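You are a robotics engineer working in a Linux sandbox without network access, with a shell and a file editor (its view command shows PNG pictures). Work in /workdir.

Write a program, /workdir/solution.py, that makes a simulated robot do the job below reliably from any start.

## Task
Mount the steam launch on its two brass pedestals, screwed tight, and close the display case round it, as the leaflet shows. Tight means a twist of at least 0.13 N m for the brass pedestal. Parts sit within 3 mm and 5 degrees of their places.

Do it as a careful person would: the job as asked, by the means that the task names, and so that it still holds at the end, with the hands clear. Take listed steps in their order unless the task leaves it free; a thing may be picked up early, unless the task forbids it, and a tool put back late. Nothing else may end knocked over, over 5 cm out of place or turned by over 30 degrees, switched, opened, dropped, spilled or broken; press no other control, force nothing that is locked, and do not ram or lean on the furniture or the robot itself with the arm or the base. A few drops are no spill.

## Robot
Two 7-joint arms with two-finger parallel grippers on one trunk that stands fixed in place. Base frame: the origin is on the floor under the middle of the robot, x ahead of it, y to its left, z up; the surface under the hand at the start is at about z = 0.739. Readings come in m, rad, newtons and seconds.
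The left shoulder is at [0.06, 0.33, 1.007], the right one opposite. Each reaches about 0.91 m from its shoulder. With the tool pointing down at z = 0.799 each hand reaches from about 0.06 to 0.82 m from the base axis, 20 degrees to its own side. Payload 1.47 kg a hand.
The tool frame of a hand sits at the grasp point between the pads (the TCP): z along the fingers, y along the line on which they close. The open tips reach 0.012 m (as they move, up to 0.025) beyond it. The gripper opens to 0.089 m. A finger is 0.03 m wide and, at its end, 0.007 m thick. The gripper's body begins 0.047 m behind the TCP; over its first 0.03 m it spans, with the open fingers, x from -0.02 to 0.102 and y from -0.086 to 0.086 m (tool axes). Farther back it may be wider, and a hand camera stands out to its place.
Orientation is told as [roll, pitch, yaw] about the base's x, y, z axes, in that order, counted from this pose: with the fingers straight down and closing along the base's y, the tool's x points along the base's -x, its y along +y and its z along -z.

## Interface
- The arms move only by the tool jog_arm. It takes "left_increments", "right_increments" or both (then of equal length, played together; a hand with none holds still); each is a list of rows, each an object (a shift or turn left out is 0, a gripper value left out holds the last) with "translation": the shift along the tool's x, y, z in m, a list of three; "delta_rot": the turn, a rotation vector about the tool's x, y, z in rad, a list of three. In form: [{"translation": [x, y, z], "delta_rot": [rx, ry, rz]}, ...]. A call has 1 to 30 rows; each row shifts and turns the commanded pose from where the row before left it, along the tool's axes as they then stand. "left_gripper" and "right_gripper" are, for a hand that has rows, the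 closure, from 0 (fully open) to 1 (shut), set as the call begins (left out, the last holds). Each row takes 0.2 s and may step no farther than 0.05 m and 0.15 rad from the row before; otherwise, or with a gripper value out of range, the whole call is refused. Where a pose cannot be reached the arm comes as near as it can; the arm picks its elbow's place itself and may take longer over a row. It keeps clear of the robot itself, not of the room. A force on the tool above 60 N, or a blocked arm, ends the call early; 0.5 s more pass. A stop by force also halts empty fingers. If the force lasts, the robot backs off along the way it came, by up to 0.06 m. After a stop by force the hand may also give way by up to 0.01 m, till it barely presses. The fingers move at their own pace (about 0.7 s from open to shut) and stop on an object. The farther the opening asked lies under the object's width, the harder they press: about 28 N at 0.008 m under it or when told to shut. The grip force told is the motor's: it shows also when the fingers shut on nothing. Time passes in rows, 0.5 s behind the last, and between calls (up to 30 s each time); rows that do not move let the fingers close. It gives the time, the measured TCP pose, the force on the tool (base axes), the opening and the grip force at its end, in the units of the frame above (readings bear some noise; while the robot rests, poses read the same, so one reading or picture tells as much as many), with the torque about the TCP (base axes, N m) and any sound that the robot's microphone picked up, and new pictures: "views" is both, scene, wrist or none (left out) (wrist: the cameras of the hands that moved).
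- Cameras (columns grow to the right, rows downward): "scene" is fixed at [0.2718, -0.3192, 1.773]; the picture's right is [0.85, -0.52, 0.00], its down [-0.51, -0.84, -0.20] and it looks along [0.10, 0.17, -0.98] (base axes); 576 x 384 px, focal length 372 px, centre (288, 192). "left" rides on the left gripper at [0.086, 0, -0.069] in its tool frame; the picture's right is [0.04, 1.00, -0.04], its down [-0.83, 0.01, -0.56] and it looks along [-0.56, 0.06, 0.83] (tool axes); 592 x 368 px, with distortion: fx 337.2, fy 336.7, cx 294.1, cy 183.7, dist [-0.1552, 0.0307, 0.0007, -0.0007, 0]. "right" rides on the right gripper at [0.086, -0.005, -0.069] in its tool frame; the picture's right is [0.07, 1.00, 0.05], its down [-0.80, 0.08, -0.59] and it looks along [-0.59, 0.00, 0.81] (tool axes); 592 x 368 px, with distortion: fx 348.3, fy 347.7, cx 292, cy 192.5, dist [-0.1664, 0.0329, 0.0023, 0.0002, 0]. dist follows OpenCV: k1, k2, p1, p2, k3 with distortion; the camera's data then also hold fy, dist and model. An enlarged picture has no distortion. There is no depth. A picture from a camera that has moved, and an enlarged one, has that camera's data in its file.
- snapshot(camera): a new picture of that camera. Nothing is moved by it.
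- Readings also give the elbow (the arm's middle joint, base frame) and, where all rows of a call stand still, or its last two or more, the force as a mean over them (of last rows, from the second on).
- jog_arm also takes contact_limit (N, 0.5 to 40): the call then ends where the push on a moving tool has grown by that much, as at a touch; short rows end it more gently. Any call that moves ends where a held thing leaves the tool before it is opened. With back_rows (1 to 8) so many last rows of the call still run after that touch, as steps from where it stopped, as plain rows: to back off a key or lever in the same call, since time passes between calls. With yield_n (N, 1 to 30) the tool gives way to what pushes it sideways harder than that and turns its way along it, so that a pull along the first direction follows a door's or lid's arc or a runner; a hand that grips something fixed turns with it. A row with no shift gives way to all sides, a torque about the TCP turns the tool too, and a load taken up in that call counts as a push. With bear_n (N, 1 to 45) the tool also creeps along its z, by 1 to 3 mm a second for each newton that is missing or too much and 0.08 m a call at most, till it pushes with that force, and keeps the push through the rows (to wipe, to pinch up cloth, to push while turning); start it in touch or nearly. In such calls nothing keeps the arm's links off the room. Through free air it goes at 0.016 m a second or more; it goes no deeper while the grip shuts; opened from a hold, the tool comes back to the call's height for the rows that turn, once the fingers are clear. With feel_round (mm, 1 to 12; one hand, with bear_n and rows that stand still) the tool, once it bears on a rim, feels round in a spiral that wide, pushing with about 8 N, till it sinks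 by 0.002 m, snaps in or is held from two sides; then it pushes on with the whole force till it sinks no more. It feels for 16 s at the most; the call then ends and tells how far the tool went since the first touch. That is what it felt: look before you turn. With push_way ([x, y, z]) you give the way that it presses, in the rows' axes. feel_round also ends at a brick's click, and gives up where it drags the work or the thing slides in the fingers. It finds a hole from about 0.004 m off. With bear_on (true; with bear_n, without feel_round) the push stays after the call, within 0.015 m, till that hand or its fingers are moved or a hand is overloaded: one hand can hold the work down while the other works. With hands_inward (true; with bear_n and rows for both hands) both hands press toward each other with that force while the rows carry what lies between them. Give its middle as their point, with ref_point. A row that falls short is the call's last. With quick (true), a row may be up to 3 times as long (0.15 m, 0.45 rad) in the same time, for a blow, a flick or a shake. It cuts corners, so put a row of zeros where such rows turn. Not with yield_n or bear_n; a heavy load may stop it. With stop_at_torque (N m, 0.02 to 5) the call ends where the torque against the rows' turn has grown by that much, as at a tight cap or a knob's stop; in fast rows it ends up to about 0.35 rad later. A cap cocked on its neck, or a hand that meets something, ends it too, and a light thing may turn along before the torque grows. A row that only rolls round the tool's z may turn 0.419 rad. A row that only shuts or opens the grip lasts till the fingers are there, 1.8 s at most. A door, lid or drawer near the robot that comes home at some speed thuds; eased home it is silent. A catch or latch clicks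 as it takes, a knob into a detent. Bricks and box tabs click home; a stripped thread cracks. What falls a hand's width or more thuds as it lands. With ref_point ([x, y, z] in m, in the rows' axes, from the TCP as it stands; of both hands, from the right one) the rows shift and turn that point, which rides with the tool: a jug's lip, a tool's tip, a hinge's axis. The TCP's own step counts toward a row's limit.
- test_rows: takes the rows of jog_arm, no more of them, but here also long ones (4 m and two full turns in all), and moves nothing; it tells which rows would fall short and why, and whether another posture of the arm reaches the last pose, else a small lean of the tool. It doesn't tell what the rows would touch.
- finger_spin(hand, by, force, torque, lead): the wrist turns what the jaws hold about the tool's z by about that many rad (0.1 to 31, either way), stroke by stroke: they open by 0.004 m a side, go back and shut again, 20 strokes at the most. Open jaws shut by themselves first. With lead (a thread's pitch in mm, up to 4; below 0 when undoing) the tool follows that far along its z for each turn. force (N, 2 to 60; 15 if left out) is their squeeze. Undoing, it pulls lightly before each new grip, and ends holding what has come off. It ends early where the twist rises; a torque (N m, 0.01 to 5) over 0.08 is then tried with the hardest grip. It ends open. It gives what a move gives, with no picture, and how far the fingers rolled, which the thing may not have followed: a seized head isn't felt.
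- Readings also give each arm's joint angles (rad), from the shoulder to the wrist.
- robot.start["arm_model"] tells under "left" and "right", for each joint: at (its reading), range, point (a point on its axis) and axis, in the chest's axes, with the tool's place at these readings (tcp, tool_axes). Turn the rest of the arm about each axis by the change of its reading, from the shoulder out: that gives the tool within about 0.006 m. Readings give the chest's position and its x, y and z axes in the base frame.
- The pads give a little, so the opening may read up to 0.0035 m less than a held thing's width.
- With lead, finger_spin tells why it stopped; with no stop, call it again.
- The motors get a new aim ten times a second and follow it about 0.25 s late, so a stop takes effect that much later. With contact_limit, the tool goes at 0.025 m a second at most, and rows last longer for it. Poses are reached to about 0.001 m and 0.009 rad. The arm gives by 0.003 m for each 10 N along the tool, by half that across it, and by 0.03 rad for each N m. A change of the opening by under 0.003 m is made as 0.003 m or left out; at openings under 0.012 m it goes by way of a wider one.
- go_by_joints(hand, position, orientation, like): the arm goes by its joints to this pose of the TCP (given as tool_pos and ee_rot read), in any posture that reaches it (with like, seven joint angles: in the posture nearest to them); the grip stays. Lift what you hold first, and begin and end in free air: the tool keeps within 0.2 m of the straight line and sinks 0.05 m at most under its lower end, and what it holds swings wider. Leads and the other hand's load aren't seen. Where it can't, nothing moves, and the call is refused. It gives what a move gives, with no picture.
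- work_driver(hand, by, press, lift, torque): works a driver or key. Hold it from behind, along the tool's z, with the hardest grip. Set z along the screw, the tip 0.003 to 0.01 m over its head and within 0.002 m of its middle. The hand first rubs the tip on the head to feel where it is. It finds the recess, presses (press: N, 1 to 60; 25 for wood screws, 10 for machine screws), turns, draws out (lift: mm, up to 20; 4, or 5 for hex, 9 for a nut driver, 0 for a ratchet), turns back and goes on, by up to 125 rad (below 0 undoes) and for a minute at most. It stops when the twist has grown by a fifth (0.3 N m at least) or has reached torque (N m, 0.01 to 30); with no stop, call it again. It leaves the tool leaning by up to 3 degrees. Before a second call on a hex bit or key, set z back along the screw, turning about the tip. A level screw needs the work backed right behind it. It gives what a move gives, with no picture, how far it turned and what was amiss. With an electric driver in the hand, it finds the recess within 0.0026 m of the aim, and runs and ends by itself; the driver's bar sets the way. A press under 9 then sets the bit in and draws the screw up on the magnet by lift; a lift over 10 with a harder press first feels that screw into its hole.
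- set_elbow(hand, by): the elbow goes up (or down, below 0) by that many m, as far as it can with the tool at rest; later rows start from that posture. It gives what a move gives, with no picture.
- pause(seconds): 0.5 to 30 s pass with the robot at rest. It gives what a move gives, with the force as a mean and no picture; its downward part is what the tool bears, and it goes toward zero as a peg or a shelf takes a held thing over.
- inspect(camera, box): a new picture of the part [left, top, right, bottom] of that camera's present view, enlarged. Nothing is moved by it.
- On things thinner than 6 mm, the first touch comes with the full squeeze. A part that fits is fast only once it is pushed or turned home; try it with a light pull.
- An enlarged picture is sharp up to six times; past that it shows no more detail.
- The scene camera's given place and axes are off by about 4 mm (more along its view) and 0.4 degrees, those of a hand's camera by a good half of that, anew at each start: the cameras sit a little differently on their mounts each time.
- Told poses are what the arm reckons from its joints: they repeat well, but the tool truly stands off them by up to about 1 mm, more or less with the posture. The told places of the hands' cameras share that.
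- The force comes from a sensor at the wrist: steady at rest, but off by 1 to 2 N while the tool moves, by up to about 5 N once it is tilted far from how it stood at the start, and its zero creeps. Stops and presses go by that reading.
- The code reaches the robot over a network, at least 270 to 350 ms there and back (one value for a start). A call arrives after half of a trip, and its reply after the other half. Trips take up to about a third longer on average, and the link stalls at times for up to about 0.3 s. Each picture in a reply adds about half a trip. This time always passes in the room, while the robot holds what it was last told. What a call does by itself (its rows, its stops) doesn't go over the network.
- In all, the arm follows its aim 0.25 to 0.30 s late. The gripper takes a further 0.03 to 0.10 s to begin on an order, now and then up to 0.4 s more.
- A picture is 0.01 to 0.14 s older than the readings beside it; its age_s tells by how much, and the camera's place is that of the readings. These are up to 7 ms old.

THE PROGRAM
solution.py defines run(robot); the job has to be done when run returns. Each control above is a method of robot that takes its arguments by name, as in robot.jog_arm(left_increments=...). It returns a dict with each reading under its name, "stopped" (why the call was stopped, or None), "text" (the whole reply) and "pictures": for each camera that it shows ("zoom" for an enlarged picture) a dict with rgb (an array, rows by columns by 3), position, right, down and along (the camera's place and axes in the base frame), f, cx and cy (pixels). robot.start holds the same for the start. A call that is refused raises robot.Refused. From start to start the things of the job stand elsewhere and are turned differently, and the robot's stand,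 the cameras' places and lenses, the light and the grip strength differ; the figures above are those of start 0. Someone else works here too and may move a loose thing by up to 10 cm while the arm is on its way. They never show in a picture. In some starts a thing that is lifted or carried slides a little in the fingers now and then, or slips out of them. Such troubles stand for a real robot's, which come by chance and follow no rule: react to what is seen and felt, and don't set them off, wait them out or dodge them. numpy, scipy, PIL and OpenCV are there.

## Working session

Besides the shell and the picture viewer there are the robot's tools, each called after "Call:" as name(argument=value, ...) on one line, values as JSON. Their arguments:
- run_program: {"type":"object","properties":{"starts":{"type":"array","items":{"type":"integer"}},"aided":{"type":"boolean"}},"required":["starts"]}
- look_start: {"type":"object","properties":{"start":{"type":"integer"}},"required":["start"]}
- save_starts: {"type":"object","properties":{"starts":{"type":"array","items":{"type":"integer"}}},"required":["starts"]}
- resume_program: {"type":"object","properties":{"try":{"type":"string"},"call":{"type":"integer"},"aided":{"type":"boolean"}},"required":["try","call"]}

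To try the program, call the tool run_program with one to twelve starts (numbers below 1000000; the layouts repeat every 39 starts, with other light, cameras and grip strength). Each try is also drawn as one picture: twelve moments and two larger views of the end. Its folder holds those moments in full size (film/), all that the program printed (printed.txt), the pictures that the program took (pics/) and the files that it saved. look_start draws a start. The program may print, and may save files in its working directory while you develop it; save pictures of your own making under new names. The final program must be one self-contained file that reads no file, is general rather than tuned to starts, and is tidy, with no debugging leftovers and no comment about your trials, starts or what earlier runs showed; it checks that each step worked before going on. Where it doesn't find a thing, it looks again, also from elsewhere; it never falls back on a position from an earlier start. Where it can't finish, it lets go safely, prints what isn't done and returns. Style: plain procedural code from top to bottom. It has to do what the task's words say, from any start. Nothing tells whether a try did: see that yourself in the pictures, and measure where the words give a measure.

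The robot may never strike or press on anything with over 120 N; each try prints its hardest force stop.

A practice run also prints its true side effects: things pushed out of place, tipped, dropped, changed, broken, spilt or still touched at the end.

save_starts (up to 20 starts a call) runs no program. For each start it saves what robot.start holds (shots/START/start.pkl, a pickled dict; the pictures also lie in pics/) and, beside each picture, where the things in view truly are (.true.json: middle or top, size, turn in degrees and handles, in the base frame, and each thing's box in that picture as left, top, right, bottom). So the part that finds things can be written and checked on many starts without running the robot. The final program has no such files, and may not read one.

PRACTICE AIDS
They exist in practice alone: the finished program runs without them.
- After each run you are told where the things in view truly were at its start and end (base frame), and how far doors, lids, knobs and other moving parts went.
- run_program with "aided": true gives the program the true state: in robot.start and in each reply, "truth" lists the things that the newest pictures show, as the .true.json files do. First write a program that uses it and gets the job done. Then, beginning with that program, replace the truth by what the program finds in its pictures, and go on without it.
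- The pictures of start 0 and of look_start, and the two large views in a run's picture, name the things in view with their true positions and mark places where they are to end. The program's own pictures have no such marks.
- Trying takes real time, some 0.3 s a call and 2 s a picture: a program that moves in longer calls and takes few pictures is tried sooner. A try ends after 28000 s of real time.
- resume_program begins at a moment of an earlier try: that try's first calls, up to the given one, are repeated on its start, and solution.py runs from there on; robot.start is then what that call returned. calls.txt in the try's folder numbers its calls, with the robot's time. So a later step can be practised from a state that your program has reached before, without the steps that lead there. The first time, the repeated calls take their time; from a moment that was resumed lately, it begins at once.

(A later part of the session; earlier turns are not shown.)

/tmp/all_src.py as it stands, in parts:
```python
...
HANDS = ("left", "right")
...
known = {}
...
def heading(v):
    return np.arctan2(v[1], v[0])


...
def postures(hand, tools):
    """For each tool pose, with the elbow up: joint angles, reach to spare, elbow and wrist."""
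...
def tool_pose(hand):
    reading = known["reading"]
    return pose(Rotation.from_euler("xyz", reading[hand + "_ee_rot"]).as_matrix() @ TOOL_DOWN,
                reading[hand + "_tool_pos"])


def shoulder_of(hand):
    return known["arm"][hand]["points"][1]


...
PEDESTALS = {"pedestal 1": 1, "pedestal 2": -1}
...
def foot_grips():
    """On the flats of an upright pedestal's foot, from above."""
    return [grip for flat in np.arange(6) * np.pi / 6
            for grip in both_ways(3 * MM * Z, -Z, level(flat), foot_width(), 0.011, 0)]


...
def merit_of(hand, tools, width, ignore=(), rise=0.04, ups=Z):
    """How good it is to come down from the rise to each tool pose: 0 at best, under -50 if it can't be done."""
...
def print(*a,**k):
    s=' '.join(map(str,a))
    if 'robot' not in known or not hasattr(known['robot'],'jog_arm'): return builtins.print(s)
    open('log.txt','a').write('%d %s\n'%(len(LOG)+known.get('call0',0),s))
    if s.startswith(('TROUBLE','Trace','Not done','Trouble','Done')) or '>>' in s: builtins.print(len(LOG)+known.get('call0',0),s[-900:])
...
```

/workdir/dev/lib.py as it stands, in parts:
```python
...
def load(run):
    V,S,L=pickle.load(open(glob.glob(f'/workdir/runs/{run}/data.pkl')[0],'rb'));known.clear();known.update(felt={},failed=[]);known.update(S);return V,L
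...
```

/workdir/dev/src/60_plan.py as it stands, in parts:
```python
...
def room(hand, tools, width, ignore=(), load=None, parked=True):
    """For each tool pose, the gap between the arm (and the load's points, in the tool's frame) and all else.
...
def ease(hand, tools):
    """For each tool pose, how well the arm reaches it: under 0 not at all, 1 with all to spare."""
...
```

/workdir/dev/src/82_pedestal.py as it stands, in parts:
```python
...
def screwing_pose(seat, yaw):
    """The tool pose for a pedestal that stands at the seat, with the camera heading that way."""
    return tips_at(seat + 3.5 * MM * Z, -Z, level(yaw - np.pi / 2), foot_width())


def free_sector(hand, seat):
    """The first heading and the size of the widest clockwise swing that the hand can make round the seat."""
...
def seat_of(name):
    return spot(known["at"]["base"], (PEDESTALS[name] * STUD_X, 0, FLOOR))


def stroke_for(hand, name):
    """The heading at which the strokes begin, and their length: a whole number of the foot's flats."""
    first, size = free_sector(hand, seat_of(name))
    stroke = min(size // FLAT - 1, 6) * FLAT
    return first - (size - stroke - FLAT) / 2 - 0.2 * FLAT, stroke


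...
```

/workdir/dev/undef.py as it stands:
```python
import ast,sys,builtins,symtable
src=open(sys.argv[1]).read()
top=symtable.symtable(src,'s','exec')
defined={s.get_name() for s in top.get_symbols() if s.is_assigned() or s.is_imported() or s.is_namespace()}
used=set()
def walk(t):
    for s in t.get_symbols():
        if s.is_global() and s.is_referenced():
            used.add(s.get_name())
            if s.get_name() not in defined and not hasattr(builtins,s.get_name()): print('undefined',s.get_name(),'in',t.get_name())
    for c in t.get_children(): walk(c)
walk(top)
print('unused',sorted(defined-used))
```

```bash
cd /workdir/dev && cat src/84_case.py src/90_job.py src/99_run.py src/70_find.py
```

```text
# ---------------------------------------------------------------- the launch, the panes and the lid

def mount_launch(name):
    hand = holder(name)
    if not hand:
        hand = fetch(name, plan_launch, lay_out_launch)
        lift_off(hand, 0.04)
    bring(hand, raised(tool_for(hand, launch_goal()), 0.11))
    check_base(hand)
    look_in_hand(hand)
    glide(hand, raised(tool_for(hand, launch_goal()), 0.035))
    feel_in(hand, launch_goal(), sized(KEEL), [(0, 0, 0), (2, 0, 0), (-2, 0, 0), (0, 2, 0), (0, -2, 0)])
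    lower(hand, 0.015, 10)
    print("   push", rel(launch_goal(), known["at"][name]), force(hand))  # DEV
    let_go(hand, 0.012, 0.1)
    confirm(hand, name, launch_goal())


def slide_pane_in(name, side):
    depth = sized(POST_TOP - FLOOR)
    hand = holder(name)
    if not hand:
        if in_slot(name, side):
            return confirm(nearer_hand(middle_of(name)), name, slot_frames(name, side)[0])
        hand = fetch(name, lambda pane: plan_pane(pane, side), rack_pane)
        in_grooves = known["at"][name][2, 2] > 0.99 and height_over(name, known["at"]["base"]) > 0.016
        lift_off(hand, max(0.03, in_grooves * (0.01 - height_over(name, in_base(0, 0, POST_TOP)))))
    way = handiest(hand, slot_frames(name, side), depth + 0.012)
    above = raised(tool_for(hand, slot_frames(name, side)[way]), depth + 0.015)
    inward = shift(-0.03 * side * known["at"]["base"][:3, int("long" in name)])
    bring(hand, inward @ above)
    check_base(hand)
    come_to_watch(hand)
    watch_pane(hand)
    goal = slot_frames(name, side)[way]
    above = raised(tool_for(hand, goal), depth + 0.015)
    if above[2, 3] > known["aim"][hand][2, 3]:
        glide(hand, inward @ above)
    glide(hand, above)
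    skew = 1.6 / PANE_LENGTH[kind_of(name)]
    offsets = [(0, 0, 0), (0, 0.8, 0), (0, -0.8, 0), (0.9, 0, 0), (-0.9, 0, 0), (0, 0, skew), (0, 0, -skew)]
    feel_in(hand, goal, depth, offsets, watch_pane)
    park(other(hand))
    lower(hand, height_over(name, goal) + 0.008, 8, 0.005)
    print("   down", rel(goal, known["at"][name]), force(hand), known["reading"][hand + "_wrist_torque"])  # DEV
    if height_over(name, goal) > 0.025:
        lift(hand, depth + 0.015 - height_over(name, goal), 0.008)
        raise Trouble(f"the {name} sticks")
    let_go(hand, 0.012, 0.05)
    confirm(hand, name, goal)


def mount_pane(name):
    """Put a pane in the side that suits it and its twin; a side that is hard to reach is served from the other."""
    twin = next(pane for pane in RACK if pane != name and kind_of(pane) == kind_of(name))
    if name not in known["side"]:
        merit = {(pane, side): (plan_pane(pane, side) or (0, 0, -9))[2] for pane in (name, twin) for side in (-1, 1)}
        side = max((-1, 1), key=lambda side: merit[name, side] + merit[twin, -side])
        if min(merit[name, side], merit[twin, -side]) < -2:
            side = min((-1, 1), key=lambda side: merit[name, side])
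            known["via"].add(name)
        known["side"].update({name: side, twin: -side})
    if name in known["via"]:
        slide_pane_in(name, -known["side"][name])
        known["via"].remove(name)
    slide_pane_in(name, known["side"][name])


def mount_lid(name):
    hand = holder(name)
    if not hand:
        hand = fetch(name, plan_lid, lambda lid: relay(lid, knob_grips(), *open_places(lid, [np.eye(4)])))
        lift_off(hand, 0.04)
    look_in_hand(hand)
    way = handiest(hand, lid_goals(), 0.035)
    bring(hand, raised(tool_for(hand, lid_goals()[way]), 0.035))
    check_base(hand)
    goal = lid_goals()[way]
    feel_in(hand, goal, sized(LID_REBATE), [(0, 0, 0), (0, 1.2, 0), (0, -1.2, 0), (1.2, 0, 0), (-1.2, 0, 0)])
    lower(hand, 0.01, 10)
    print("   push", rel(goal, known["at"][name]), force(hand))  # DEV
    let_go(hand, 0.014, 0.05)
    confirm(hand, name, goal)




# ---------------------------------------------------------------- the job

def mount_pedestals():
    """Begin with one that is held, else with the one that has been tried less: it may be in the other's way."""
    for name in sorted(PEDESTALS, key=lambda name: (not holder(name), known["tried"].count(name))):
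        if name not in known["mounted"]:
            known["tried"].append(name)
            mount_pedestal(name)
            checkpoint("p" + name[-1])  # DEV


def back_off():
    """Stop pushing, and take each hand off whatever it is at."""
    for hand in HANDS:
        if not is_parked(hand):
            relieve(hand)
            if hand in known["held"]:
                rise_clear(hand, opening(hand))
            elif opening(hand) < 0.07:
                set_fingers(hand, opening(hand) + 0.008 * (known["reading"][hand + "_grasp_force"] > 5))
                rise_clear(hand, FULL_OPENING)


def insist(step, *arguments):
    """Do a step, and again from wherever it went wrong; a part that gives trouble twice is taken anew."""
    held_through = 0
    for attempt in range(ATTEMPTS):
        try:
            if attempt:
                back_off()
                held_through = (held_through + 1) * len(known["held"])
                if held_through > 1:
                    held_through = 0
                    put_back(*known["held"])
                    find(nearer_hand(middle_of("base")), "base")
                for name in sorted(known["lost"] & {"base", *PARTS}):
                    find(nearer_hand(middle_of(name)), name)
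            step(*arguments)
            return True
        except (Trouble, known["robot"].Refused) as trouble:
            print(f"Trouble: {trouble}")
            checkpoint("t%d" % (len(LOG) + known.get("call0", 0)))  # DEV
    return False


def clear_hands():
    for hand in [*known["held"], *HANDS]:
        try:
            back_off()
            put_back(hand) if hand in known["held"] else park(hand)
        except (Trouble, known["robot"].Refused) as trouble:
            print(f"Trouble: {trouble}")


def run(robot):
    wake(robot)
    steps = [(survey,), (mount_pedestals,), (mount_launch, "launch"),
             *((mount_pane, f"{kind} {number}") for kind in PANE_LENGTH for number in (1, 2)), (mount_lid, "lid")]
    for step in steps:
        if not insist(*step):
            break
    clear_hands()
    missing = [name for name in PARTS if name not in known["mounted"]]
    print("Not done, still to be mounted: " + ", ".join(missing) if missing else "Done: the launch is in its case.")
# ---------------------------------------------------------------- finding the parts

def hunt_on_board(name, views, reach=1.0, yaws=(-3.5, 3.5), rolls=None, heights=None, pitch=0.0):
    """The frame in which a part most likely rests on or beside the board, within reach of where it was."""
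    board = known["at"]["board"]
    x, y, _ = carry(inverse(board), middle_of(name if name in known["at"] else "board"))
    roll = {"launch": 2.2, "pedestal": 1.85}.get(kind_of(name), 0)
    low, high = zip(np.clip((x - reach, x + reach), -0.25, 0.3), np.clip((y - reach, y + reach), -0.55, 0.45),
                    heights or ((-0.014, 0.026) if roll else (-0.002, 0.006)), yaws, (-pitch, pitch),
                    rolls or (-roll, roll))
    frame = hunt(name, views, board, low, high, 5000 if reach < 0.05 else 36000 if roll or pitch else 10000)
    if reach > 0.05: print("   hunt", name, round(known["score"], 2), mm(carry(inverse(board), frame[:3, 3])).round(), frame[2, 2].round(2))  # DEV
    if name == "base":
        frame[2, 3] = board[2, 3]
        frame = frame @ turn(np.pi * Z * (frame[:3, 0] @ known["at"].get(name, frame)[:3, 0] < 0))
    return frame


def look_round(hand, name, points, distance, slants, margin=None):
    """Pictures of the points from different sides; enlarged ones, if a margin is given."""
    ways, views = [], []
    for slant in slants:
        hand, way = go_to_see(hand, name, points, distance, slant, unlike=ways)
        ways.append(way)
        views.append(close_up(hand, points, margin) if margin else snapshot(hand))
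    return views


def nearer_hand(point):
    return "left" if point[1] > 0 else "right"


def find_board():
    """Look down from in front of both shoulders and find the board. Gives the pictures."""
    height = TABLE_HEIGHT + BOARD_THICKNESS * MM
    views = []
    bounds = (0.35, -0.25, TABLE_HEIGHT, -0.4, 0, 0), (0.65, 0.3, TABLE_HEIGHT, 0.4, 0, 0)
    known["at"]["board"] = shift((0.45, 0.1, height))
    for hand, side in zip(HANDS, (1, -1)):
        raise_elbow(hand, 0.02)
        travel(hand, viewing_pose(hand, np.array([0.54, side * 0.26, height]), np.pi, 0.15, 0.46), FULL_OPENING)
        views.append(snapshot(hand))
    board = hunt("board", views, np.eye(4), *bounds, 4000)
    known["at"]["board"], support = fit("board", board, views, 0.012, LEVEL, 0.03)
    print("board", rel(board, known["at"]["board"]), support, known["size"])  # DEV
    if support < 0.5:
        raise Trouble("the board is not to be found")
    return views


def overview(swerve=0.0):
    """A picture of each half of the board, from above."""
    board, views = known["at"]["board"], []
    for hand, side in zip(HANDS, (1, -1)):
        way = heading(-board[:3, 0]) + side * swerve
        point = spot(board, (-70 + 60 * abs(swerve), side * (130 + 60 * abs(swerve)), 0))
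        views.append(snapshot(go_to_see(hand, "board", point, 0.42, 0.2, ways=[way])[0]))
    return views


def place_roughly(names, views):
    for name in names:
        frames = [hunt_on_board(name, views)]
        if name in known["taken"] and name not in PEDESTALS:
            frames += [hunt_on_board(name, views, 0.15, rolls=rolls, heights=heights, pitch=0.6) for rolls, heights in
                       (((-3, 0.2), (-0.014, 0.05)), ((-0.2, 3), (-0.014, 0.05)), ((-0.5, 0.5), (0.05, 0.145)))]
        frame, support = frames[0], 0
        if name not in PEDESTALS:
            freedom = LOOSE if name == "launch" or name in known["taken"] else SLIDING
            frame, support = max((fit(name, one, views, 0.005, freedom) for one in frames), key=lambda found: found[1])
            print("   rough", name, round(support, 2), err(name, frame))  # DEV
        known["at"][name] = frame if support > 0.6 else frames[0]


def touch_floor(hand):
    """How much higher than thought the finger tips find the base's floor; None if they can't get there."""
    floor = spot(known["at"]["base"], (0, 0, FLOOR))
    tools = [tips_at(floor + 0.008 * Z, -Z, level(yaw), 0) for yaw in np.arange(0, 6.2, 0.3)]
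    merit = merit_of(hand, tools, 0.03, rise=0.11) - 0.05 * effort(hand, tools)
    if merit.max() < -50:
        return None
    travel(hand, raised(tools[merit.argmax()], 0.13), 0)
    if not glance(hand, "base", (1e-6,) * 6):
        raise Trouble("the base has moved")
    glide(hand, raised(tools[merit.argmax()], 0.012))
    lower(hand, 0.035, 2.5)
    error = carry(tool_pose(hand), tip_length(0) * Z)[2] - floor[2]
    lift(hand, 0.13, 0.03)
    return error


def calibrate(hand):
    """Measure the base closely and by touch, and with it the parts' size and the hand's camera."""
    before = base = known["at"]["base"]
    views = look_round(hand, "base", carry(base, outline_points("base")), 0.36, (0.4,), 0.005)
    for end in (1, -1):
        tops = spot(base, [(end * POST_X, side * POST_Y, POST_TOP) for side in (-1, 1)])
        views += look_round(hand, "base", tops, 0.17, (0.7, 0.3), 0.015)
    base, support = fit("base", base, views, 0.005, LEVEL, 0.02, [hand])
    print("calib", hand, round(support, 2), round(known["size"], 4), mm(known["fix"][hand]), rel(before, base))  # DEV
    if support < 0.7:
        raise Trouble("the base has moved")
    known["at"]["base"] = base
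    error = touch_floor(hand)
    base = raised(base, before[2, 3] - base[2, 3] if error is None else error)
    known["at"]["base"], support = fit("base", base, views, 0.002, SLIDING, 0.02, [hand])
    known["at"]["board"][2, 3] = base[2, 3]
    print("touch", error and mm(error), round(support, 2), round(known["size"], 4), mm(known["fix"][hand]))  # DEV


def find_plate(hand):
    """Turn the base's frame so that the name plate lies on its -y side."""
    base = known["at"]["base"]
    if base[0, 1] < 0:
        base = base @ turn(np.pi * Z)
    plate, wood = (spot(base, [(i * x, -61, z) for x in xs for i in (-1, 1) for z in (13, 15, 17)])
                   for xs in (range(2, 36, 3), range(60, 110, 4)))
    hand, _ = go_to_see(hand, "name plate", plate - 0.003 * base[:3, 1], 0.22, 0.8, ways=[heading(base[:3, 1])])
    view = close_up(hand, wood)
    redness = tints(view)[..., 0]
    contrast = np.median(sample(redness, project(view, wood))) - np.median(sample(redness, project(view, plate)))
    print("plate", contrast)  # DEV
    known["at"]["base"] = base if contrast > 0.12 else base @ turn(np.pi * Z)


def find_panes():
    board, views = known["at"]["board"], []
    for way, slant in ((0.6, 0.4), (1.57, 0.5), (2.6, 0.4)):
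        hand, _ = go_to_see("left", "rack", spot(board, (20, 250, 70)), 0.3, slant, ways=[way + heading(board[:3, 0])])
        views.append(snapshot(hand))
    for name in RACK:
        known["at"][name], support = hunt_pane(name, views, rack_slot(name))
        print("  ", name, round(support, 2), err(name, known["at"][name]))  # DEV


def search_pane(name, near):
    """Look all round a point for a pane: in the case's grooves, where it was taken, or fallen in any way."""
    views = look_round(nearer_hand(near), name, near, 0.38, (0.2, 0.55, 0.55, 0.55))
    base, support = fit("base", known["at"]["base"], views, 0.003, SLIDING)
    if support > 0.6:
        known["at"]["base"] = base
    maps = [edge_map(view) * unexplained(view, name) for view in views]
    for side in (-1, 1):
        frame = slot_frames(name, side)[0]
        print("   slot", side, edge_scores(pane_outlines(name, frame), views, maps, 20).round(2))  # DEV
        if edge_scores(pane_outlines(name, frame), views, maps, 20)[2] > 0.5:
            return frame
    frame = hunt_pane(name, views, known["taken"].get(name, rack_slot(name)), near)[0]
    print("   search", known["scores"], err(name, frame))  # DEV
    return frame


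def survey():
    """Find all parts, and correct the hands' cameras."""
    views = find_board() + overview()
    known["at"]["board"] = fit("board", known["at"]["board"], views, 0.008, LEVEL, 0.03)[0]
    place_roughly(("base", "lid", "launch"), views)
    known["at"]["base"] = fit("base", known["at"]["base"], views, 0.006, LEVEL, 0.02)[0]
    known["at"].update({name: rack_slot(name) for name in RACK})
    hand = nearer_hand(middle_of("base"))
    calibrate(other(hand))
    calibrate(hand)
    known["at"]["board"] = fit("board", known["at"]["board"], views, 0.004, SLIDING)[0]
    place_roughly(("lid", "launch", *PEDESTALS), views)
    find_plate(hand)
    find_panes()


def guesses(name, views):
    """Frames from which to start fitting a part: as it was, or going by its colours near there."""
    yield known["at"][name]
    if name in PEDESTALS:
        for yaw, rolls in [(0, (0, 0.05)), (0, (3.09, 3.14)), *product(np.arange(4) * np.pi / 2, [(1.3, 1.85)])]:
            frame = hunt_on_board(name, views, 0.025, (yaw, yaw + np.pi / 2), rolls)
            yield from (frame @ turn(spin * Z) for spin in np.arange(3) * FLAT / 3)
    else:
        yield from (hunt_on_board(name, views, 0.025, (yaw, yaw + 3.5)) for yaw in (0, 2, 4))


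def measure(hand, name):
    """Look at a loose part from two sides. True if it is near where it was thought to be."""
    distance = {"pedestal": 0.17, "launch": 0.24}.get(kind_of(name), 0.3)
    views = look_round(hand, name, carry(known["at"][name], outline_points(name)), distance, (0.3, 0.6), 0.02)
    if name in RACK:
        frame, support = hunt_pane(name, views, known["at"][name])
    else:
        doubt = 0.0015 if name in PEDESTALS else 0.004
        fits = [fit(name, frame, views, doubt, SLIDING if name == "base" else LOOSE) for frame in guesses(name, views)]
        frame, support = max(fits, key=lambda found: found[1])
    print("measure", name, hand, round(support, 2), err(name, frame), frame[2, 2].round(3))  # DEV
    if seen := support > (0.7 if name in RACK else 0.62):
        known["at"][name] = frame
    return seen


def find(hand, name):
    """Measure a loose part; if it is no longer where it was, search the table from ever other sides."""
    before, near = known["at"][name], np.r_[middle_of(name)[:2], known["at"]["board"][2, 3] + 0.03]
    for stray in (0, 0.05, 0.1):
        if name in known["lost"]:
            known["at"][name] = before
            if name in RACK:
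                known["at"][name] = search_pane(name, near + stray * level(CHANCE.uniform(0, 2 * np.pi)))
            else:
                place_roughly([name], overview(CHANCE.uniform(-0.3, 0.3)) + overview(CHANCE.uniform(0.8, 1.5)))
            hand = nearer_hand(middle_of(name))
        known["lost"].add(name)
        if (name in RACK and any(in_slot(name, side) for side in (-1, 1))) or measure(hand, name):
            known["lost"].remove(name)
            return
    known["at"][name] = before
    raise Trouble(f"the {name} is not to be found")


def glance(hand, name, *freedoms, least=0.5):
    """From where the hand is, check and correct a part's frame. False if the part isn't there.

    A later freedom counts only if it accounts for clearly more edges than the one before.
    """
    view = close_up(hand, carry(known["at"][name], outline_points(name)))
    fits = [fit(name, known["at"][name], [view], 0.002, freedom) for freedom in freedoms]
    frame, support = fits[np.argmax([found[1] - 0.15 * i for i, found in enumerate(fits)])]
    print("   glance", name, [round(float(f[1]), 2) for f in fits], rel(known["at"][name], frame), err(name, frame))  # DEV
    if support > least:
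        known["at"][name] = frame
    return support > least
```

```bash
cd /workdir/dev && cat devtail.py exp9.py lib.py r ed.py final.sh | cut -c1-220
```

```text
# ---- development helpers
import pickle, time
np.set_printoptions(precision=4, suppress=True, linewidth=160)
LOG = []
import builtins,os
def print(*a,**k):
    s=' '.join(map(str,a))
    if 'robot' not in known or not hasattr(known['robot'],'jog_arm'): return builtins.print(s)
    open('log.txt','a').write('%d %s\n'%(len(LOG)+known.get('call0',0),s))
    if s.startswith(('TROUBLE','Trace','Not done','Trouble','Done')) or '>>' in s: builtins.print(len(LOG)+known.get('call0',0),s[-900:])
_act = act
def act(control, **a):
    assert len(LOG)<1000,'too many calls'
    try:
        r = _act(control, **a)
    except known['robot'].Refused as e:
        print('REFUSED', control, e); raise
    except Trouble:
        LOG.append((control, a, {k: v for k, v in known['reading'].items() if k != 'pictures'})); raise
    LOG.append((control, a, {k: v for k, v in r.items() if k != 'pictures'}))
    if r['stopped'] and 'was asked' not in r['stopped'] and 'amount asked' not in r['stopped']: print('   [%d] stop:' % len(LOG), r['stopped'][:150])
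    for l in r['text'].split('\n'):
        if l and control!='set_elbow' and not l.startswith(('left_','right_','chest','left joints','right joints','time','stopped','taken','stops so far','hardest press')) and 'cx and cy' not in l: print('   [%d] >> %s'%
    return r
def extra():
    return [l for l in known['reading']['text'].split('\n') if not l.startswith(('left_', 'right_', 'chest', 'left joints', 'right joints'))]
def truth(name):
    return [t for t in known['reading']['truth'] if t['name'] == name]

VIEWS=[]
_snapshot,_close_up=snapshot,close_up
def _keep(v):
    v['call']=len(LOG); v['at']={k:f.copy() for k,f in known['at'].items()}; VIEWS.append(v); return v
def snapshot(*a,**k): return _keep(_snapshot(*a,**k))
def close_up(*a,**k): return _keep(_close_up(*a,**k))
def state(): return {k:v for k,v in known.items() if k!='robot'}
def checkpoint(tag):
    import copy
    print('== checkpoint',tag,'call',len(LOG)+known.get('call0',0),'t',known['reading']['time_s'],'cpu',round(time.process_time()))
    pickle.dump(dict(state(),call0=len(LOG)+known.get('call0',0)),open('ck_%s.pkl'%tag,'wb'))
def resume(robot,path):
    known.clear(); known['failed']=[]; known.update(pickle.load(open(path,'rb')),robot=robot); known['reading'].update(robot.start)
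def dump():
    checkpoint('end')
    pickle.dump((VIEWS,state(),LOG),open('data.pkl','wb'))
def mm(v): return np.round(np.array(v)*1000,2)
def rel(a,b):
    e=inverse(a)@b; return '%s mm %s mrad'%(mm(e[:3,3]),np.round(turn_of(e)*1000,1))
def truth_frames(T=None):
    out={};n={}
    names={'display case base':'base','model steam launch':'launch','display case lid':'lid','brass pedestal':'pedestal','long pane':'long pane','short pane':'short pane','display case project board':'board'}
    for t in (T or known['reading']['truth']):
        k=names.get(t['name'])
        if not k: continue
        F=shift(t['centre'])@turn(Z*np.radians(t['yaw']))
        if k=='board': F=F@turn(Z*np.pi/2)@shift(Z*(.0117-t['size'][2]/2))
        else: F=F@turn(X*np.radians(t['tilt'] if 'pane' not in k else 0))@shift(-Z*t['size'][2]/2)
        if k in('pedestal','long pane','short pane'): n[k]=n.get(k,0)+1; k+=' %d'%n[k]
        out[k]=F
    return out
def err(n,F):
    T=known['reading'].get('truth')
    if not T: return ''
    c=corners_of(n);m=(c.min(0)+c.max(0))/2
    d=[carry(F,m)-carry(G,m) for k,G in truth_frames([t for t in T if 'centre' in t and 'yaw' in t]).items() if kind_of(k)==kind_of(n)]
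    return 'err %s'%mm(min(d,key=np.linalg.norm)).round(1) if d else ''

def true_hold(h):
    if 'truth' in known['reading']:
        n=known['held'][h][0];snapshot(h)
        print('   hold',n,err(n,known['at'][n]),[(t.get('tilt'),t['yaw']) for t in known['reading']['truth'] if t['name']==kind_of(n) and np.linalg.norm(t['centre']-middle_of(n))<.03])

# ---- fault injection: FAULTS maps a part's name to a list of row counts after which it is dropped
FAULTS={}
_act2=act
def act(control, **a):
    for h,(n,g) in list(known.get('held',{}).items()):
        rows=a.get(h+'_increments')
        if control=='jog_arm' and rows and FAULTS.get(n):
            k=FAULTS[n][0]
            if k>=len(rows): FAULTS[n][0]-=len(rows); continue
            FAULTS[n].pop(0)
            w=opening(h)
            if k: _act2(control,**{h+'_increments':rows[:k]})
            print('   FAULT',n,tool_pose(h)[:3,3])
            _act2(control,**{h+'_increments':rows[k:k+3],h+'_gripper':1-(w+.012)/FULL_OPENING})
            r=_act2(control,**{h+'_increments':[{'translation':[0,0,0]}]*2,h+'_gripper':1.0})
            r['stopped']='dropped'
            return r
    return _act2(control,**a)

def run(robot):
  import traceback
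  global ATTEMPTS
  ATTEMPTS=TRIES
  try:
    if RESUME: resume(robot,RESUME)
    else: wake(robot)
    if RESUME and 'ck_t' in RESUME: back_off()
    for tag,*a in [('survey',survey),('peds',mount_pedestals),('launch',mount_launch,'launch'),
      ('s1',mount_pane,'short pane 1'),('s2',mount_pane,'short pane 2'),('l1',mount_pane,'long pane 1'),('l2',mount_pane,'long pane 2'),('lid',mount_lid,'lid')]:
        if tag in known['done']: continue
        if not insist(*a): return
        known['done'].append(tag);checkpoint(tag)
        if tag==UNTIL: return
    for h in HANDS: park(h)
    print('Done')
  except Exception: print(traceback.format_exc())
  finally: dump()
import glob,pickle,json
src=''.join(open(f).read() for f in sorted(glob.glob('/workdir/dev/src/*.py')))+open('/workdir/dev/devtail.py').read()
open('/tmp/all_src.py','w').write(src)
exec(compile(src,'/tmp/all_src.py','exec'))
from mont import mont
def shot_truth(s):
    T={}
    for f in glob.glob('/workdir/shots/%s/pics/*.true.json'%s):
        d=json.load(open(f))
        for t in (d if isinstance(d,list) else d['things']):
            if 'centre' in t: T[(t['name'],tuple(t['centre']))]=t
    return list(T.values())
SHOTS=sorted(int(x.split('/')[-1]) for x in glob.glob('/workdir/shots/*'))
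def load(run):
    V,S,L=pickle.load(open(glob.glob(f'/workdir/runs/{run}/data.pkl')[0],'rb'));known.clear();known.update(felt={},failed=[]);known.update(S);return V,L
def draw(v,at,col=(255,0,255)):
    im=v['rgb'].copy()
    for n,F in at.items():
        P=visible_edges(v,shape_of(n),F,[])[0]
        if len(P):
            for p in project(v,place(F,P)): im[int(round(p[1])),int(round(p[0]))]=col; im[int(round(p[1])),int(round(p[0]))+1]=col
    return im
def heat(m): return np.clip(np.stack([m*90+0,m*90,-m*90],-1),0,255).astype(np.uint8)
def mid(n,F):
    c=corners_of(n);return carry(F,(c.min(0)+c.max(0))/2)
def why(h,tool,w,ign,lim=.004):
    c,r=arm_balls(h,tool[None],w,*postures(h,tool[None])[2:])
    for nm,th in [(m,(shape_of(m),F)) for m,F in known['at'].items() if m not in ign]+[('sur%d'%j,([x],known['at']['board'])) for j,x in enumerate(SURROUNDINGS)]:
        d=(distance_to(c,[th])-r)[0]
        if d.min()<lim: print('  ',nm,mm(d.min()),mm(carry(inverse(tool),c[0,d.argmin()])))
def calls(L,a,b,h):
    c0=known.get('call0',0)-len(L) if False else 0
    for i in range(a-1,b):
        c,x,r=L[i]
        if h+'_tool_pos' in r: print(i+1,c[:4],len(x.get(h+'_increments',[])),x.get('contact_limit',''),mm(r[h+'_tool_pos']),r[h+'_contact_force'],mm(r[h+'_grip_width']),(r['stopped'] or '')[:70])
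def ck(run,tag): known.update(pickle.load(open(f'/workdir/runs/{run}/ck_{tag}.pkl','rb')))
#!/bin/bash
# run a python snippet from stdin with lib loaded
cd /workdir/dev; (echo "exec(open('/workdir/dev/lib.py').read())"; cat) > /workdir/dev/_snip$$.py; python3 /workdir/dev/_snip$$.py "$@"; rm /workdir/dev/_snip$$.py
import re
def sub(p,a,b,n=1):
    p='/workdir/dev/'+p;s=open(p).read()
    assert a in s,(p,a[:60])
    open(p,'w').write(s.replace(a,b) if n==0 else s.replace(a,b,n))
def fn(p,name,new):
    p='/workdir/dev/'+p;s=open(p).read()
    lines=s.split('\n');i=[k for k,l in enumerate(lines) if l.startswith('def %s('%name)][0];j=i+1
    while j<len(lines) and (lines[j]=='' or lines[j][0]==' '): j+=1
    new=new.strip('\n').split('\n')+['',''] if new else []
    open(p,'w').write('\n'.join(lines[:i]+new+(lines[j:] or [''])))
#!/bin/bash
cd /workdir/dev; python3 - "${1:-/workdir/solution.py}" <<'P'
import glob,re,sys
s='\n\n\n'.join(open(f).read().strip('\n') for f in sorted(glob.glob('src/*.py')))
s='\n'.join(l for l in s.split('\n') if not l.endswith('# DEV'))+'\n'
open(sys.argv[1],'w').write(re.sub(r'\n{4,}','\n\n\n',s))
P
python3 undef.py ${1:-/workdir/solution.py}; awk 'length>120{print FILENAME":"NR" long "length}' ${1:-/workdir/solution.py}; wc -l ${1:-/workdir/solution.py}
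```

```bash
cd /workdir/dev && ./lg 033_start22 70 130 | head -50; echo ...; ./lg 033_start22 195 225 | head -20; echo ...; ./lg 033_start22 425 500 | head -50
```

```text
70 grip pedestal 1 left 23.6 23.77 0 [0.38 -0.15 -1.14] mm [-1.2 -2.3 5.9] mrad [-0.1 0.1 0.1]
74 down 0.97 [-0.55 -0.39 -1.49] mm [-3.5 1.9 3. ] mrad [-0.2 0.3 2. ]
81 measure pedestal 1 left 0.9 err [-0.4 -0.2 2.2] 1.0
83 glance pedestal 1 [0.92] [0.14 -0.21 0.03] mm [0. 0. 0.] mrad err [-0.2 -0.4 2.3]
86 grip pedestal 1 left 23.6 23.77 0 [-0.04 0.37 -0.4 ] mm [-1.2 1.8 -2.5] mrad [-0.2 0. 0.3]
86 sector left 0.13973349595693207 3.141592653589793
88 [88] >> left hand out of reach, approached as far as the arm can: row 20 (row 20: the arm is stretched; short by 0.004 m and 0.017 rad)
88 Trouble: the left hand was stopped on its way
88 sector left 0.13973349595693207 3.141592653589793
89 [89] >> left hand out of reach, approached as far as the arm can: row 2 (row 2: the arm is stretched; short by 0.011 m and 0.0 rad)
90 [90] >> left hand out of reach, approached as far as the arm can: row 3 (row 3: the arm is stretched; short by 0.005 m and 0.0 rad)
90 Trouble: the left hand was stopped on its way
93 down 1.0 [0.76 0.14 0. ] mm [1.4 2.4 -1.5] mrad [-0.9 0.6 2.3]
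101 measure base right 0.95 err [-0.2 0.2 0.1] 1.0
105 measure pedestal 2 right 0.93 err [-0.7 0.2 -0.2] 1.0
107 glance pedestal 2 [0.93] [-0.12 0.09 0.16] mm [0. -0. 0.] mrad err [-0.8 0.3 0. ]
110 grip pedestal 2 right 23.6 23.77 0 [-0.34 0.05 -0.47] mm [-2.9 3.1 0.3] mrad [-0.1 0.1 -0.1]
110 sector right -3.250616951711623 3.141592653589793
113 glance base [0.97, 0.96] [-0.03 0.26 0. ] mm [-0. -0. 0.9] mrad err [-0.5 0.2 0.1]
115 glance base [0.84, 0.84] [0.22 0.45 -0. ] mm [0. -0. 0.8] mrad err [-0.9 0.5 0.1]
116 in hand pedestal 2 0.97 [-0.26 0.38 0.25] mm [-2. 1.1 14. ] mrad err [-0. 0.1 -0.4]
118 on stud [-0.2 0.46 2.98] mm [-2.5 -3.3 1. ] mrad [-2.5 -1.2 4.7]
...
197 on stud [-0.11 -0.22 11.47] mm [3.1 -4.7 -0. ] mrad [-0.1 0.7 6.3]
202 on stud [0.87 -0.87 11.57] mm [-1.3 -4.4 1. ] mrad [-0.9 0.4 5.7]
207 on stud [2.08 0.26 11.47] mm [2.9 -1.1 0. ] mrad [-1. 0.5 5.5]
207 Trouble: the pedestal 1 does not go on its stud
208 sector left 0.14007211328841462 3.141592653589793
210 [210] >> left hand out of reach, approached as far as the arm can: row 5 (row 5: the arm is stretched; short by 0.008 m and 0.0 rad)
210 Trouble: the left hand was stopped on its way
214 down 1.0 [0.4 1.18 0.55] mm [5.1 1.5 -7.8] mrad [-0.6 0.7 3.7]
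224 measure base right 0.96 err [0.5 -0.3 0.1] 1.0
...
427 down [0.53 -0.12 -0.21] mm [-3.5 -1. -1.3] mrad [-0.2 -0.8 5.7] [0.06, 0.01, -0.01]
435 confirm long pane 1 0.9 1.0 [0.13 0.14 -0.36] mm [-0. -2.4 -0.4] mrad
435 == checkpoint l1 call 435 t 1048.1 cpu 91
435 plan long pane 2 [('left', -0.54, 0.2), ('right', -1.84, 1.68)]
443 measure long pane 2 left 0.93 err [0.5 0.5 1.8] 1.0
443 plan long pane 2 [('left', -0.54, 0.2), ('right', -1.76, 1.68)]
445 glance long pane 2 [0.87] [-0. -0.69 0. ] mm [0. -0. -0.] mrad err [0.4 -0.2 1.8]
448 grip long pane 2 left 2.9 2.87 0 [-0.28 -0.46 0.13] mm [-0.3 1.2 -2.3] mrad [0.2 0.7 -0.1]
450 [450] >> left hand out of reach, approached as far as the arm can: row 23 (row 23: the arm is stretched; short by 0.009 m and 0.0 rad)
450 Trouble: the left hand was stopped on its way
451 [451] >> left hand out of reach, approached as far as the arm can: row 3 (row 3: the arm is stretched; short by 0.005 m and 0.0 rad)
451 Trouble: the left hand was stopped on its way
452 watch ((1.4), array([0.64, 0.06, 1.01]))
454 watch base 0.93 [0.24 0.11 0.26] mm [0.1 -0. -0.2] mrad
454 in hand long pane 2 0.85 [-0.8 0. -0.6] mm [0. 2.4 -0. ] mrad err [0.2 -0.6 0.4]
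455 over [-0.05 0.19 7.64] mm [2.9 1.5 1.6] mrad
459 feel (0, 0, 0) [-0.1 0.02 7.14] mm [0. 4.5 -1. ] mrad [1.9 0.4 4.3] [-0.2, 0.33, -0.09]
461 over [-0.1 -1.28 7.14] mm [0. 4.5 -1. ] mrad
464 feel (0, 1.3, 0) [-0.61 0.55 6.75] mm [-4.9 6.5 -3. ] mrad [0.4 -0.1 5.3] [-0.29, 0.46, -0.1]
466 over [-0.68 2.04 7.04] mm [6.9 2.5 -1.6] mrad
470 feel (0, -1.3, 0) [0.52 -0.69 -9.26] mm [0. -6.5 3. ] mrad [0.5 0.9 -0.8] [-0.21, 0.17, -0.06]
472 down 1.0 [1.05 -0.58 0.8 ] mm [2. -6.5 3.4] mrad [-1.1 1.1 5.6]
480 measure base right 0.91 err [-0.1 0.3 0.1] 1.0
480 plan long pane 2 [('left', -0.53, 0.2), ('right', -1.71, 1.24)]
488 measure long pane 2 left 0.97 err [-0.8 0.1 2.9] 1.0
488 plan long pane 2 [('left', -0.53, 0.2), ('right', -1.76, 1.68)]
490 glance long pane 2 [0.88] [-0. -0.03 0. ] mm [0. 0. 0.] mrad err [-0.8 0.1 2.9]
493 grip long pane 2 left 2.9 2.87 0 [-0.26 0.05 -0.18] mm [-0.5 2.7 -0.8] mrad [0.6 1.1 -0.2]
495 [495] >> left hand out of reach, approached as far as the arm can: row 23 (row 23: the arm is stretched; short by 0.009 m and 0.0 rad)
495 Trouble: the left hand was stopped on its way
496 [496] >> left hand out of reach, approached as far as the arm can: row 4 (row 4: the arm is stretched; short by 0.005 m and 0.0 rad)
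496 Trouble: the left hand was stopped on its way
497 watch ((1.4), array([0.63, 0.06, 1.02]))
```

```bash
cd /workdir/dev && ./lg 033_start29 55 260 | head -110
```

```text
60 measure pedestal 1 right 0.82 err [-0.3 -1. 1.9] 0.247
60 plan pedestal 1 [('right', -1.53, 0.0), ('left', -1.74, 0.0)]
62 glance pedestal 1 [0.92] [0.42 -0.59 -0.09] mm [0. 0. -0.] mrad err [-0.6 -0.5 1.4]
65 grip pedestal 1 right 23.6 23.64 0 [-0.3 -0.94 0.72] mm [-0.2 -3.1 -3.1] mrad [-2.5 0.9 0.8]
69 down 0.97 [-0.88 0.05 -0.61] mm [-2.9 3.5 1.8] mrad [-0.4 -0.1 3.5]
77 measure pedestal 1 right 0.76 err [-0.4 0. 1.4] 1.0
77 plan pedestal 1 [('right', -0.77, 0.7), ('left', -1.68, 1.0)]
79 glance pedestal 1 [0.89] [0.34 0.03 -0.13] mm [0. 0. 0.] mrad err [-0.4 0.4 1.3]
82 grip pedestal 1 right 24.0 23.64 0 [-0.12 0.42 0.32] mm [-1.8 -5. 2.7] mrad [-0.7 -0.6 2.8]
87 down 1.0 [-0.19 -0.1 0.34] mm [-1.5 -0.9 -2.7] mrad [-1.1 -0.2 4.6]
95 measure pedestal 1 right 0.85 err [0.2 -0.2 1.3] 1.0
95 plan pedestal 1 [('right', -0.78, 0.7), ('left', -1.2, 1.0)]
97 glance pedestal 1 [0.89] [0.11 0.08 -0.23] mm [0. -0. -0.] mrad err [0.1 -0.1 1.1]
100 grip pedestal 1 right 23.6 23.64 0 [-0.25 -0.37 0.52] mm [-2.4 -2. -7.6] mrad [-0.1 -0.2 0.7]
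104 down 1.0 [0.36 -0.39 0.53] mm [-1.2 2. 7.6] mrad [-0.8 -0.3 2.9]
111 measure pedestal 1 right 0.86 err [-0.3 -0.9 1.2] 1.0
111 plan pedestal 1 [('right', -0.77, 0.7), ('left', -1.22, 1.0)]
113 glance pedestal 1 [0.93] [-0.1 0.01 -0.08] mm [0. 0. 0.] mrad err [-0.3 -1. 1.2]
116 grip pedestal 1 right 23.6 23.64 0 [-0.14 -0.43 1.01] mm [1.2 2. 2.5] mrad [-0.3 -0.4 1.2]
120 down 1.0 [0.07 -0.71 0.45] mm [-0.3 -1.6 -2.5] mrad [-0.6 0. 2.6]
123 Trouble: there is no way to carry the pedestal 1
128 measure pedestal 2 right 0.73 err [-0.2 -0.4 1.5] -0.049
128 plan pedestal 2 []
128 plan pedestal 2 [('right', -0.65, 0.42), ('right', -0.73, 0.27)]
130 glance pedestal 2 [0.78] [-0.09 0.1 -0.42] mm [-0. 0. 0.] mrad err [-0.2 -0.8 1.6]
133 grip pedestal 2 right 24.0 23.64 0 [-0.27 -0.16 -0.15] mm [-0.4 0.4 5. ] mrad [-0.3 -0.3 0.6]
137 down -0.05 [-0.48 1.2 0.02] mm [0.3 -1.4 0.6] mrad [0.4 -0.8 2.7]
144 measure pedestal 2 right 0.91 err [-0.1 -0.4 1.3] -0.001
144 plan pedestal 2 [('right', -2.02, 0.6)]
146 glance pedestal 2 [0.87] [-0.03 -0.16 -0.03] mm [0. 0. 0.] mrad err [-0.1 -0.5 1.2]
149 grip pedestal 2 right 25.6 23.64 0 [-0.21 0.12 0.41] mm [-0.9 3.8 3. ] mrad [0. -0.3 1.3]
154 down 0.85 [-0.69 0.29 -0.21] mm [-1.4 0.7 -5.8] mrad [-1.4 -0.4 4.7]
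161 measure pedestal 2 right 0.73 err [-0.6 -0.1 1. ] 1.0
163 glance pedestal 2 [0.88] [0.5 -0.09 0.04] mm [-0. -0. 0.] mrad err [-0.2 0.2 1.1]
166 grip pedestal 2 right 23.6 23.64 0 [-0.04 -0.17 -1.09] mm [0.2 1.2 -0.6] mrad [-0.1 0.3 1.1]
166 sector right -3.234734585603254 3.141592653589793
168 Trouble: the pedestal 2 slipped out of the fingers
187 hunt pedestal 2 0.55 [112. -195. 1.] 1.0
192 measure pedestal 2 right 0.88 err [-0.6 -0.5 1.3] 1.0
196 measure pedestal 1 right 0.71 err [0.2 -0.3 1.3] 1.0
196 plan pedestal 1 [('right', -0.8, 0.7), ('left', -1.35, 1.0)]
198 glance pedestal 1 [0.91] [0.08 0.56 -0.14] mm [0. 0. 0.] mrad err [-0.4 -0.2 1.2]
201 grip pedestal 1 right 23.6 23.64 0 [-0.19 -0.59 0.89] mm [2.6 5. -1.6] mrad [-0.2 0. 1.4]
206 down 1.0 [0.51 -0.07 0.14] mm [-2.9 1.1 -0.5] mrad [-1.7 -0.3 5.1]
213 measure pedestal 1 right 0.87 err [-0.1 -0.1 1.9] 1.0
213 plan pedestal 1 [('right', -0.47, 0.4), ('left', -1.14, 1.0)]
216 glance pedestal 1 [0.89] [0.88 -0.17 -0.34] mm [-0. 0. -0.] mrad err [0.1 0.8 1.6]
219 grip pedestal 1 right 23.6 23.64 0 [-0.33 -0.25 0.89] mm [2.4 2. 1.3] mrad [-0.8 -0.4 0.7]
224 down 1.0 [0.05 0.18 0.68] mm [-2. -1.6 5.3] mrad [-1. -0.5 4.5]
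231 measure pedestal 1 right 0.9 err [-0.2 -0.4 1.8] 1.0
231 plan pedestal 1 [('right', -0.48, 0.4), ('left', -1.16, 1.0)]
233 glance pedestal 1 [0.93] [-0.59 0.33 -0.16] mm [0. -0. 0.] mrad err [-0.9 -0.3 1.6]
236 grip pedestal 1 right 23.6 23.64 0 [0.17 -0.02 0.18] mm [1.8 4. -4.7] mrad [-0.3 -0.1 0.7]
240 down 1.0 [0.43 -0.7 0.78] mm [0. -1.9 4.7] mrad [-0.9 0. 2.9]
247 measure pedestal 1 right 0.82 err [-0. 0.2 1.5] 1.0
247 plan pedestal 1 [('right', -0.47, 0.4), ('left', -1.15, 1.0)]
249 glance pedestal 1 [0.89] [0.24 0.11 -0.33] mm [-0. -0. 0.] mrad err [0.1 0.4 1.2]
252 grip pedestal 1 right 23.6 23.64 0 [0.54 -0.44 -0.2 ] mm [2.4 -2. -1.2] mrad [-0.3 -0.2 0.6]
256 down 1.0 [0.5 -0.48 0.27] mm [-2.1 1.2 1.2] mrad [-0.2 -0.6 2.2]
259 Trouble: there is no way to carry the pedestal 1
```

```bash
cd /workdir/dev && ./r <<'E'
V,L=load('033_start29')
ck('033_start29','t123')
B=known['at']['base'];print('base',B[:3,3],heading(B[:3,0]),'board',known['at']['board'][:3,3],heading(known['at']['board'][:3,0]))
for n in PEDESTALS:
  seat=seat_of(n);print(n,seat,known['at'][n][:3,3])
  for hand in HANDS:
    print(hand,free_sector(hand,seat),stroke_for(hand,n))
    step = np.pi / 36
    yaws = heading(shoulder_of(hand) - seat) - step * np.arange(1, 72)
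    tools = np.array([screwing_pose(seat + 0.001 * Z, yaw) for yaw in yaws])
    print(' ease',ease(hand,tools)[::4].round(2))
    print(' spare',postures(hand,tools)[1][::4].round(3))
    print(' room',room(hand, tools, 0.036, ["base", *PEDESTALS])[::4].round(3))
    grips=foot_grips()
    tools = known["at"][n] @ np.array([grip["tool"] for grip in grips])
    print(' merit',merit_of(hand, tools, grips[0]["open"], [n]).round(1))
for n,F in known['at'].items(): print(n,F[:3,3].round(3),F[2,2].round(2))
E
ls /workdir/runs/033_start29 | head -30
```

```text
base [0.6551 0.0581 0.7487] 1.3328075112691509 board [0.5883 0.0296 0.7487] 0.19446371744853408
pedestal 1 [0.6651 0.0991 0.7693] [ 0.6611 -0.138   0.7503]
left (np.float64(-0.19004971351437128), 3.141592653589793) (np.float64(-0.2947694686340312), 2.617993877991494)
 ease [-0.17  1.    1.    1.    1.    1.    1.    1.    1.    1.    1.    1.    1.    1.    1.    1.    1.    0.7 ]
 spare [0.076 0.076 0.076 0.076 0.076 0.076 0.076 0.076 0.076 0.076 0.076 0.076 0.076 0.076 0.076 0.076 0.076 0.076]
 room [0.026 0.026 0.026 0.024 0.026 0.026 0.015 0.007 0.009 0.023 0.026 0.026 0.026 0.026 0.026 0.026 0.026 0.026]
 merit [-100. -100. -100. -100. -100. -100. -100. -100. -100. -100. -100. -100.]
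right (0, 0) (-0.10471975511965977, -0.5235987755982988)
 ease [-0.55 -0.55 -0.55 -0.55 -0.55 -0.55 -0.55 -0.55 -0.55 -0.55 -0.55 -0.55 -0.55 -0.55 -0.55 -0.55 -0.55 -0.55]
 spare [-0.018 -0.018 -0.018 -0.018 -0.018 -0.018 -0.018 -0.018 -0.018 -0.018 -0.018 -0.018 -0.018 -0.018 -0.018 -0.018 -0.018 -0.018]
 room [0.026 0.026 0.026 0.026 0.026 0.026 0.026 0.026 0.026 0.019 0.012 0.017 0.026 0.026 0.026 0.026 0.026 0.026]
 merit [-100.  -100.    -0.3   -1.2   -0.6 -100.  -100.  -100.    -0.8   -0.7 -100.  -100. ]
pedestal 2 [0.6452 0.0171 0.7693] [ 0.7233 -0.1532  0.7559]
left (np.float64(2.475955000975352), 3.316125578789226) (np.float64(2.283968783255976), 2.617993877991494)
 ease [-0.17  1.    1.    1.    1.    1.    1.    1.    1.    1.    1.    1.    1.    1.    1.    1.    1.    0.7 ]
 spare [0.06 0.06 0.06 0.06 0.06 0.06 0.06 0.06 0.06 0.06 0.06 0.06 0.06 0.06 0.06 0.06 0.06 0.06]
 room [0.026 0.026 0.026 0.026 0.026 0.026 0.026 0.026 0.026 0.026 0.026 0.026 0.026 0.026 0.026 0.026 0.026 0.026]
 merit [-100. -100. -100. -100. -100. -100. -100. -100. -100. -100. -100. -100.]
right (np.float64(-2.868215442684445), 4.1887902047863905) (np.float64(-3.234734585603254), 3.141592653589793)
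 ease [-0.17  0.98  0.98  0.98  0.98  0.98  0.98  0.98  0.98  0.98  0.98  0.98  0.98  0.98  0.98  0.98  0.98  0.7 ]
 spare [0.043 0.043 0.043 0.043 0.043 0.043 0.043 0.043 0.043 0.043 0.043 0.043 0.043 0.043 0.043 0.043 0.043 0.043]
 room [0.026 0.026 0.026 0.026 0.026 0.026 0.026 0.026 0.026 0.026 0.026 0.026 0.026 0.026 0.026 0.026 0.026 0.026]
 merit [-100. -100. -100. -100. -100. -100. -100. -100. -100. -100. -100. -100.]
board [0.588 0.03  0.749] 1.0
base [0.655 0.058 0.749] 1.0
lid [ 0.604 -0.309  0.747] 1.0
launch [0.493 0.068 0.755] 1.0
long pane 1 [0.552 0.307 0.752] 1.0
long pane 2 [0.546 0.34  0.752] 1.0
short pane 1 [0.633 0.244 0.751] 1.0
short pane 2 [0.608 0.289 0.748] 1.0
pedestal 1 [ 0.661 -0.138  0.75 ] 1.0
pedestal 2 [ 0.723 -0.153  0.756] 0.41
calls.txt
ck_end.pkl
ck_p2.pkl
ck_survey.pkl
ck_t123.pkl
ck_t168.pkl
ck_t259.pkl
ck_t383.pkl
ck_t449.pkl
ck_t517.pkl
ck_t560.pkl
ck_t646.pkl
data.pkl
film
film.png
log.txt
pics
printed.txt
solution.py
```

```bash
cd /workdir/dev && ./lg 033_start8 55 100 | head -40; ./r <<'E'
V,L=load('033_start22')
for i in (87,88,89,209,449,450):
    c,a,r=L[i]
    print(i+1,c,len(a.get('left_increments',[])),r['left_tool_pos'],r['left_ee_rot'],r['left_joint angles'])
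    known['reading'].update(r)
    T=tool_pose('left');j,s,e,w=postures('left',T)
    print('   model',j[0].round(3),s, 'elbow',e[0].round(3),r['left_elbow'])
print(known['arm']['left']['range'])
print(known['arm']['left']['upper'],known['arm']['left']['fore'],known['arm']['left']['wrist'])
E
```

```text
55 long pane 1 0.84 err [0.6 0. 0.1]
55 long pane 2 0.81 err [1.2 0. 0.2]
55 short pane 1 0.8 err [3.1 2.5 -0.1]
55 short pane 2 0.88 err [1.9 0.9 -0.4]
55 == checkpoint survey call 55 t 142.3 cpu 27
59 measure pedestal 1 left 0.9 err [1.3 -0.3 -1. ] 0.002
59 plan pedestal 1 [('left', -0.56, 0.0), ('right', -0.56, 0.0)]
61 glance pedestal 1 [0.94] [-0.2 0.26 -0.07] mm [0. -0. -0.] mrad err [1.1 -0.3 -0.8]
64 grip pedestal 1 left 23.2 23.3 0 [0.39 -0.29 0.12] mm [-2.1 1.8 -0.4] mrad [-0.1 -0.1 0. ]
68 down 0.97 [-0.52 -0.04 -0.25] mm [-6.4 -1.4 1.3] mrad [-0.8 0.8 2.5]
78 measure pedestal 1 right 0.91 err [0.6 0.7 4.1] 1.0
78 Trouble: the right hand finds no free way
78 Trouble: the right hand finds no free way
78 Trouble: the right hand finds no free way
78 Trouble: the right hand finds no free way
78 Trouble: the right hand finds no free way
78 Trouble: the right hand finds no free way
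78 Trouble: the right hand finds no free way
78 Trouble: the right hand finds no free way
78 == checkpoint end call 78 t 214.6 cpu 53
88 jog_arm 21 [0.6628, -0.0316, 0.9282] [0.0, 0.002, -2.979] [0.524, 1.162, 0.098, 0.344, -0.091, 1.635, 0.719]
   model [ 0.541  1.103 -0.     0.452 -0.001  1.584  0.704] [0.0002] elbow [0.305 0.183 1.092] [0.3082, 0.1812, 1.0749]
89 jog_arm 3 [0.6605, -0.0302, 0.9368] [0.0, 0.002, -2.977] [0.522, 1.098, 0.082, 0.438, -0.075, 1.607, 0.721]
   model [ 0.541  1.074 -0.     0.481 -0.001  1.585  0.706] [0.0005] elbow [0.302 0.185 1.101] [0.305, 0.1838, 1.094]
90 jog_arm 4 [0.6623, -0.0322, 0.9273] [0.004, -0.002, -3.005] [0.532, 1.112, 0.035, 0.44, -0.028, 1.59, 0.684]
   model [ 0.54   1.094 -0.     0.472  0.004  1.575  0.677] [0.0004] elbow [0.304 0.184 1.095] [0.305, 0.1831, 1.0898]
210 jog_arm 6 [0.6609, -0.0302, 0.9273] [-0.003, -0.005, -2.997] [0.541, 1.089, -0.005, 0.48, 0.005, 1.58, 0.684]
   model [ 0.54   1.077 -0.     0.502  0.001  1.569  0.685] [0.0008] elbow [0.303 0.185 1.1  ] [0.303, 0.1839, 1.096]
450 jog_arm 24 [0.6331, -0.0662, 1.0135] [0.0, 0.199, 1.406] [0.501, 1.047, 0.213, 0.339, -0.003, 1.681, -1.134]
   model [ 0.539  0.984 -0.     0.448  0.185  1.635 -1.178] [0.0002] elbow [0.295 0.19  1.126] [0.2999, 0.186, 1.1091]
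451 jog_arm 4 [0.6358, -0.0668, 1.0102] [-0.003, 0.204, 1.398] [0.483, 1.014, 0.232, 0.415, -0.012, 1.635, -1.143]
   model [ 0.536  1.017 -0.     0.4    0.19   1.648 -1.186] [-0.0002] elbow [0.298 0.189 1.117] [0.298, 0.191, 1.1191]
[[-3.0543  3.0543]
 [-2.0246  2.0595]
 [-3.0543  3.0543]
 [-0.0524  3.1591]
 [-3.0543  3.0543]
 [-1.6581  3.1067]
 [-3.0543  3.0543]]
[ 0.0525 -0.      0.293 ] [-0.0775 -0.      0.3425] [-0.0761 -0.0001  0.2468]
```

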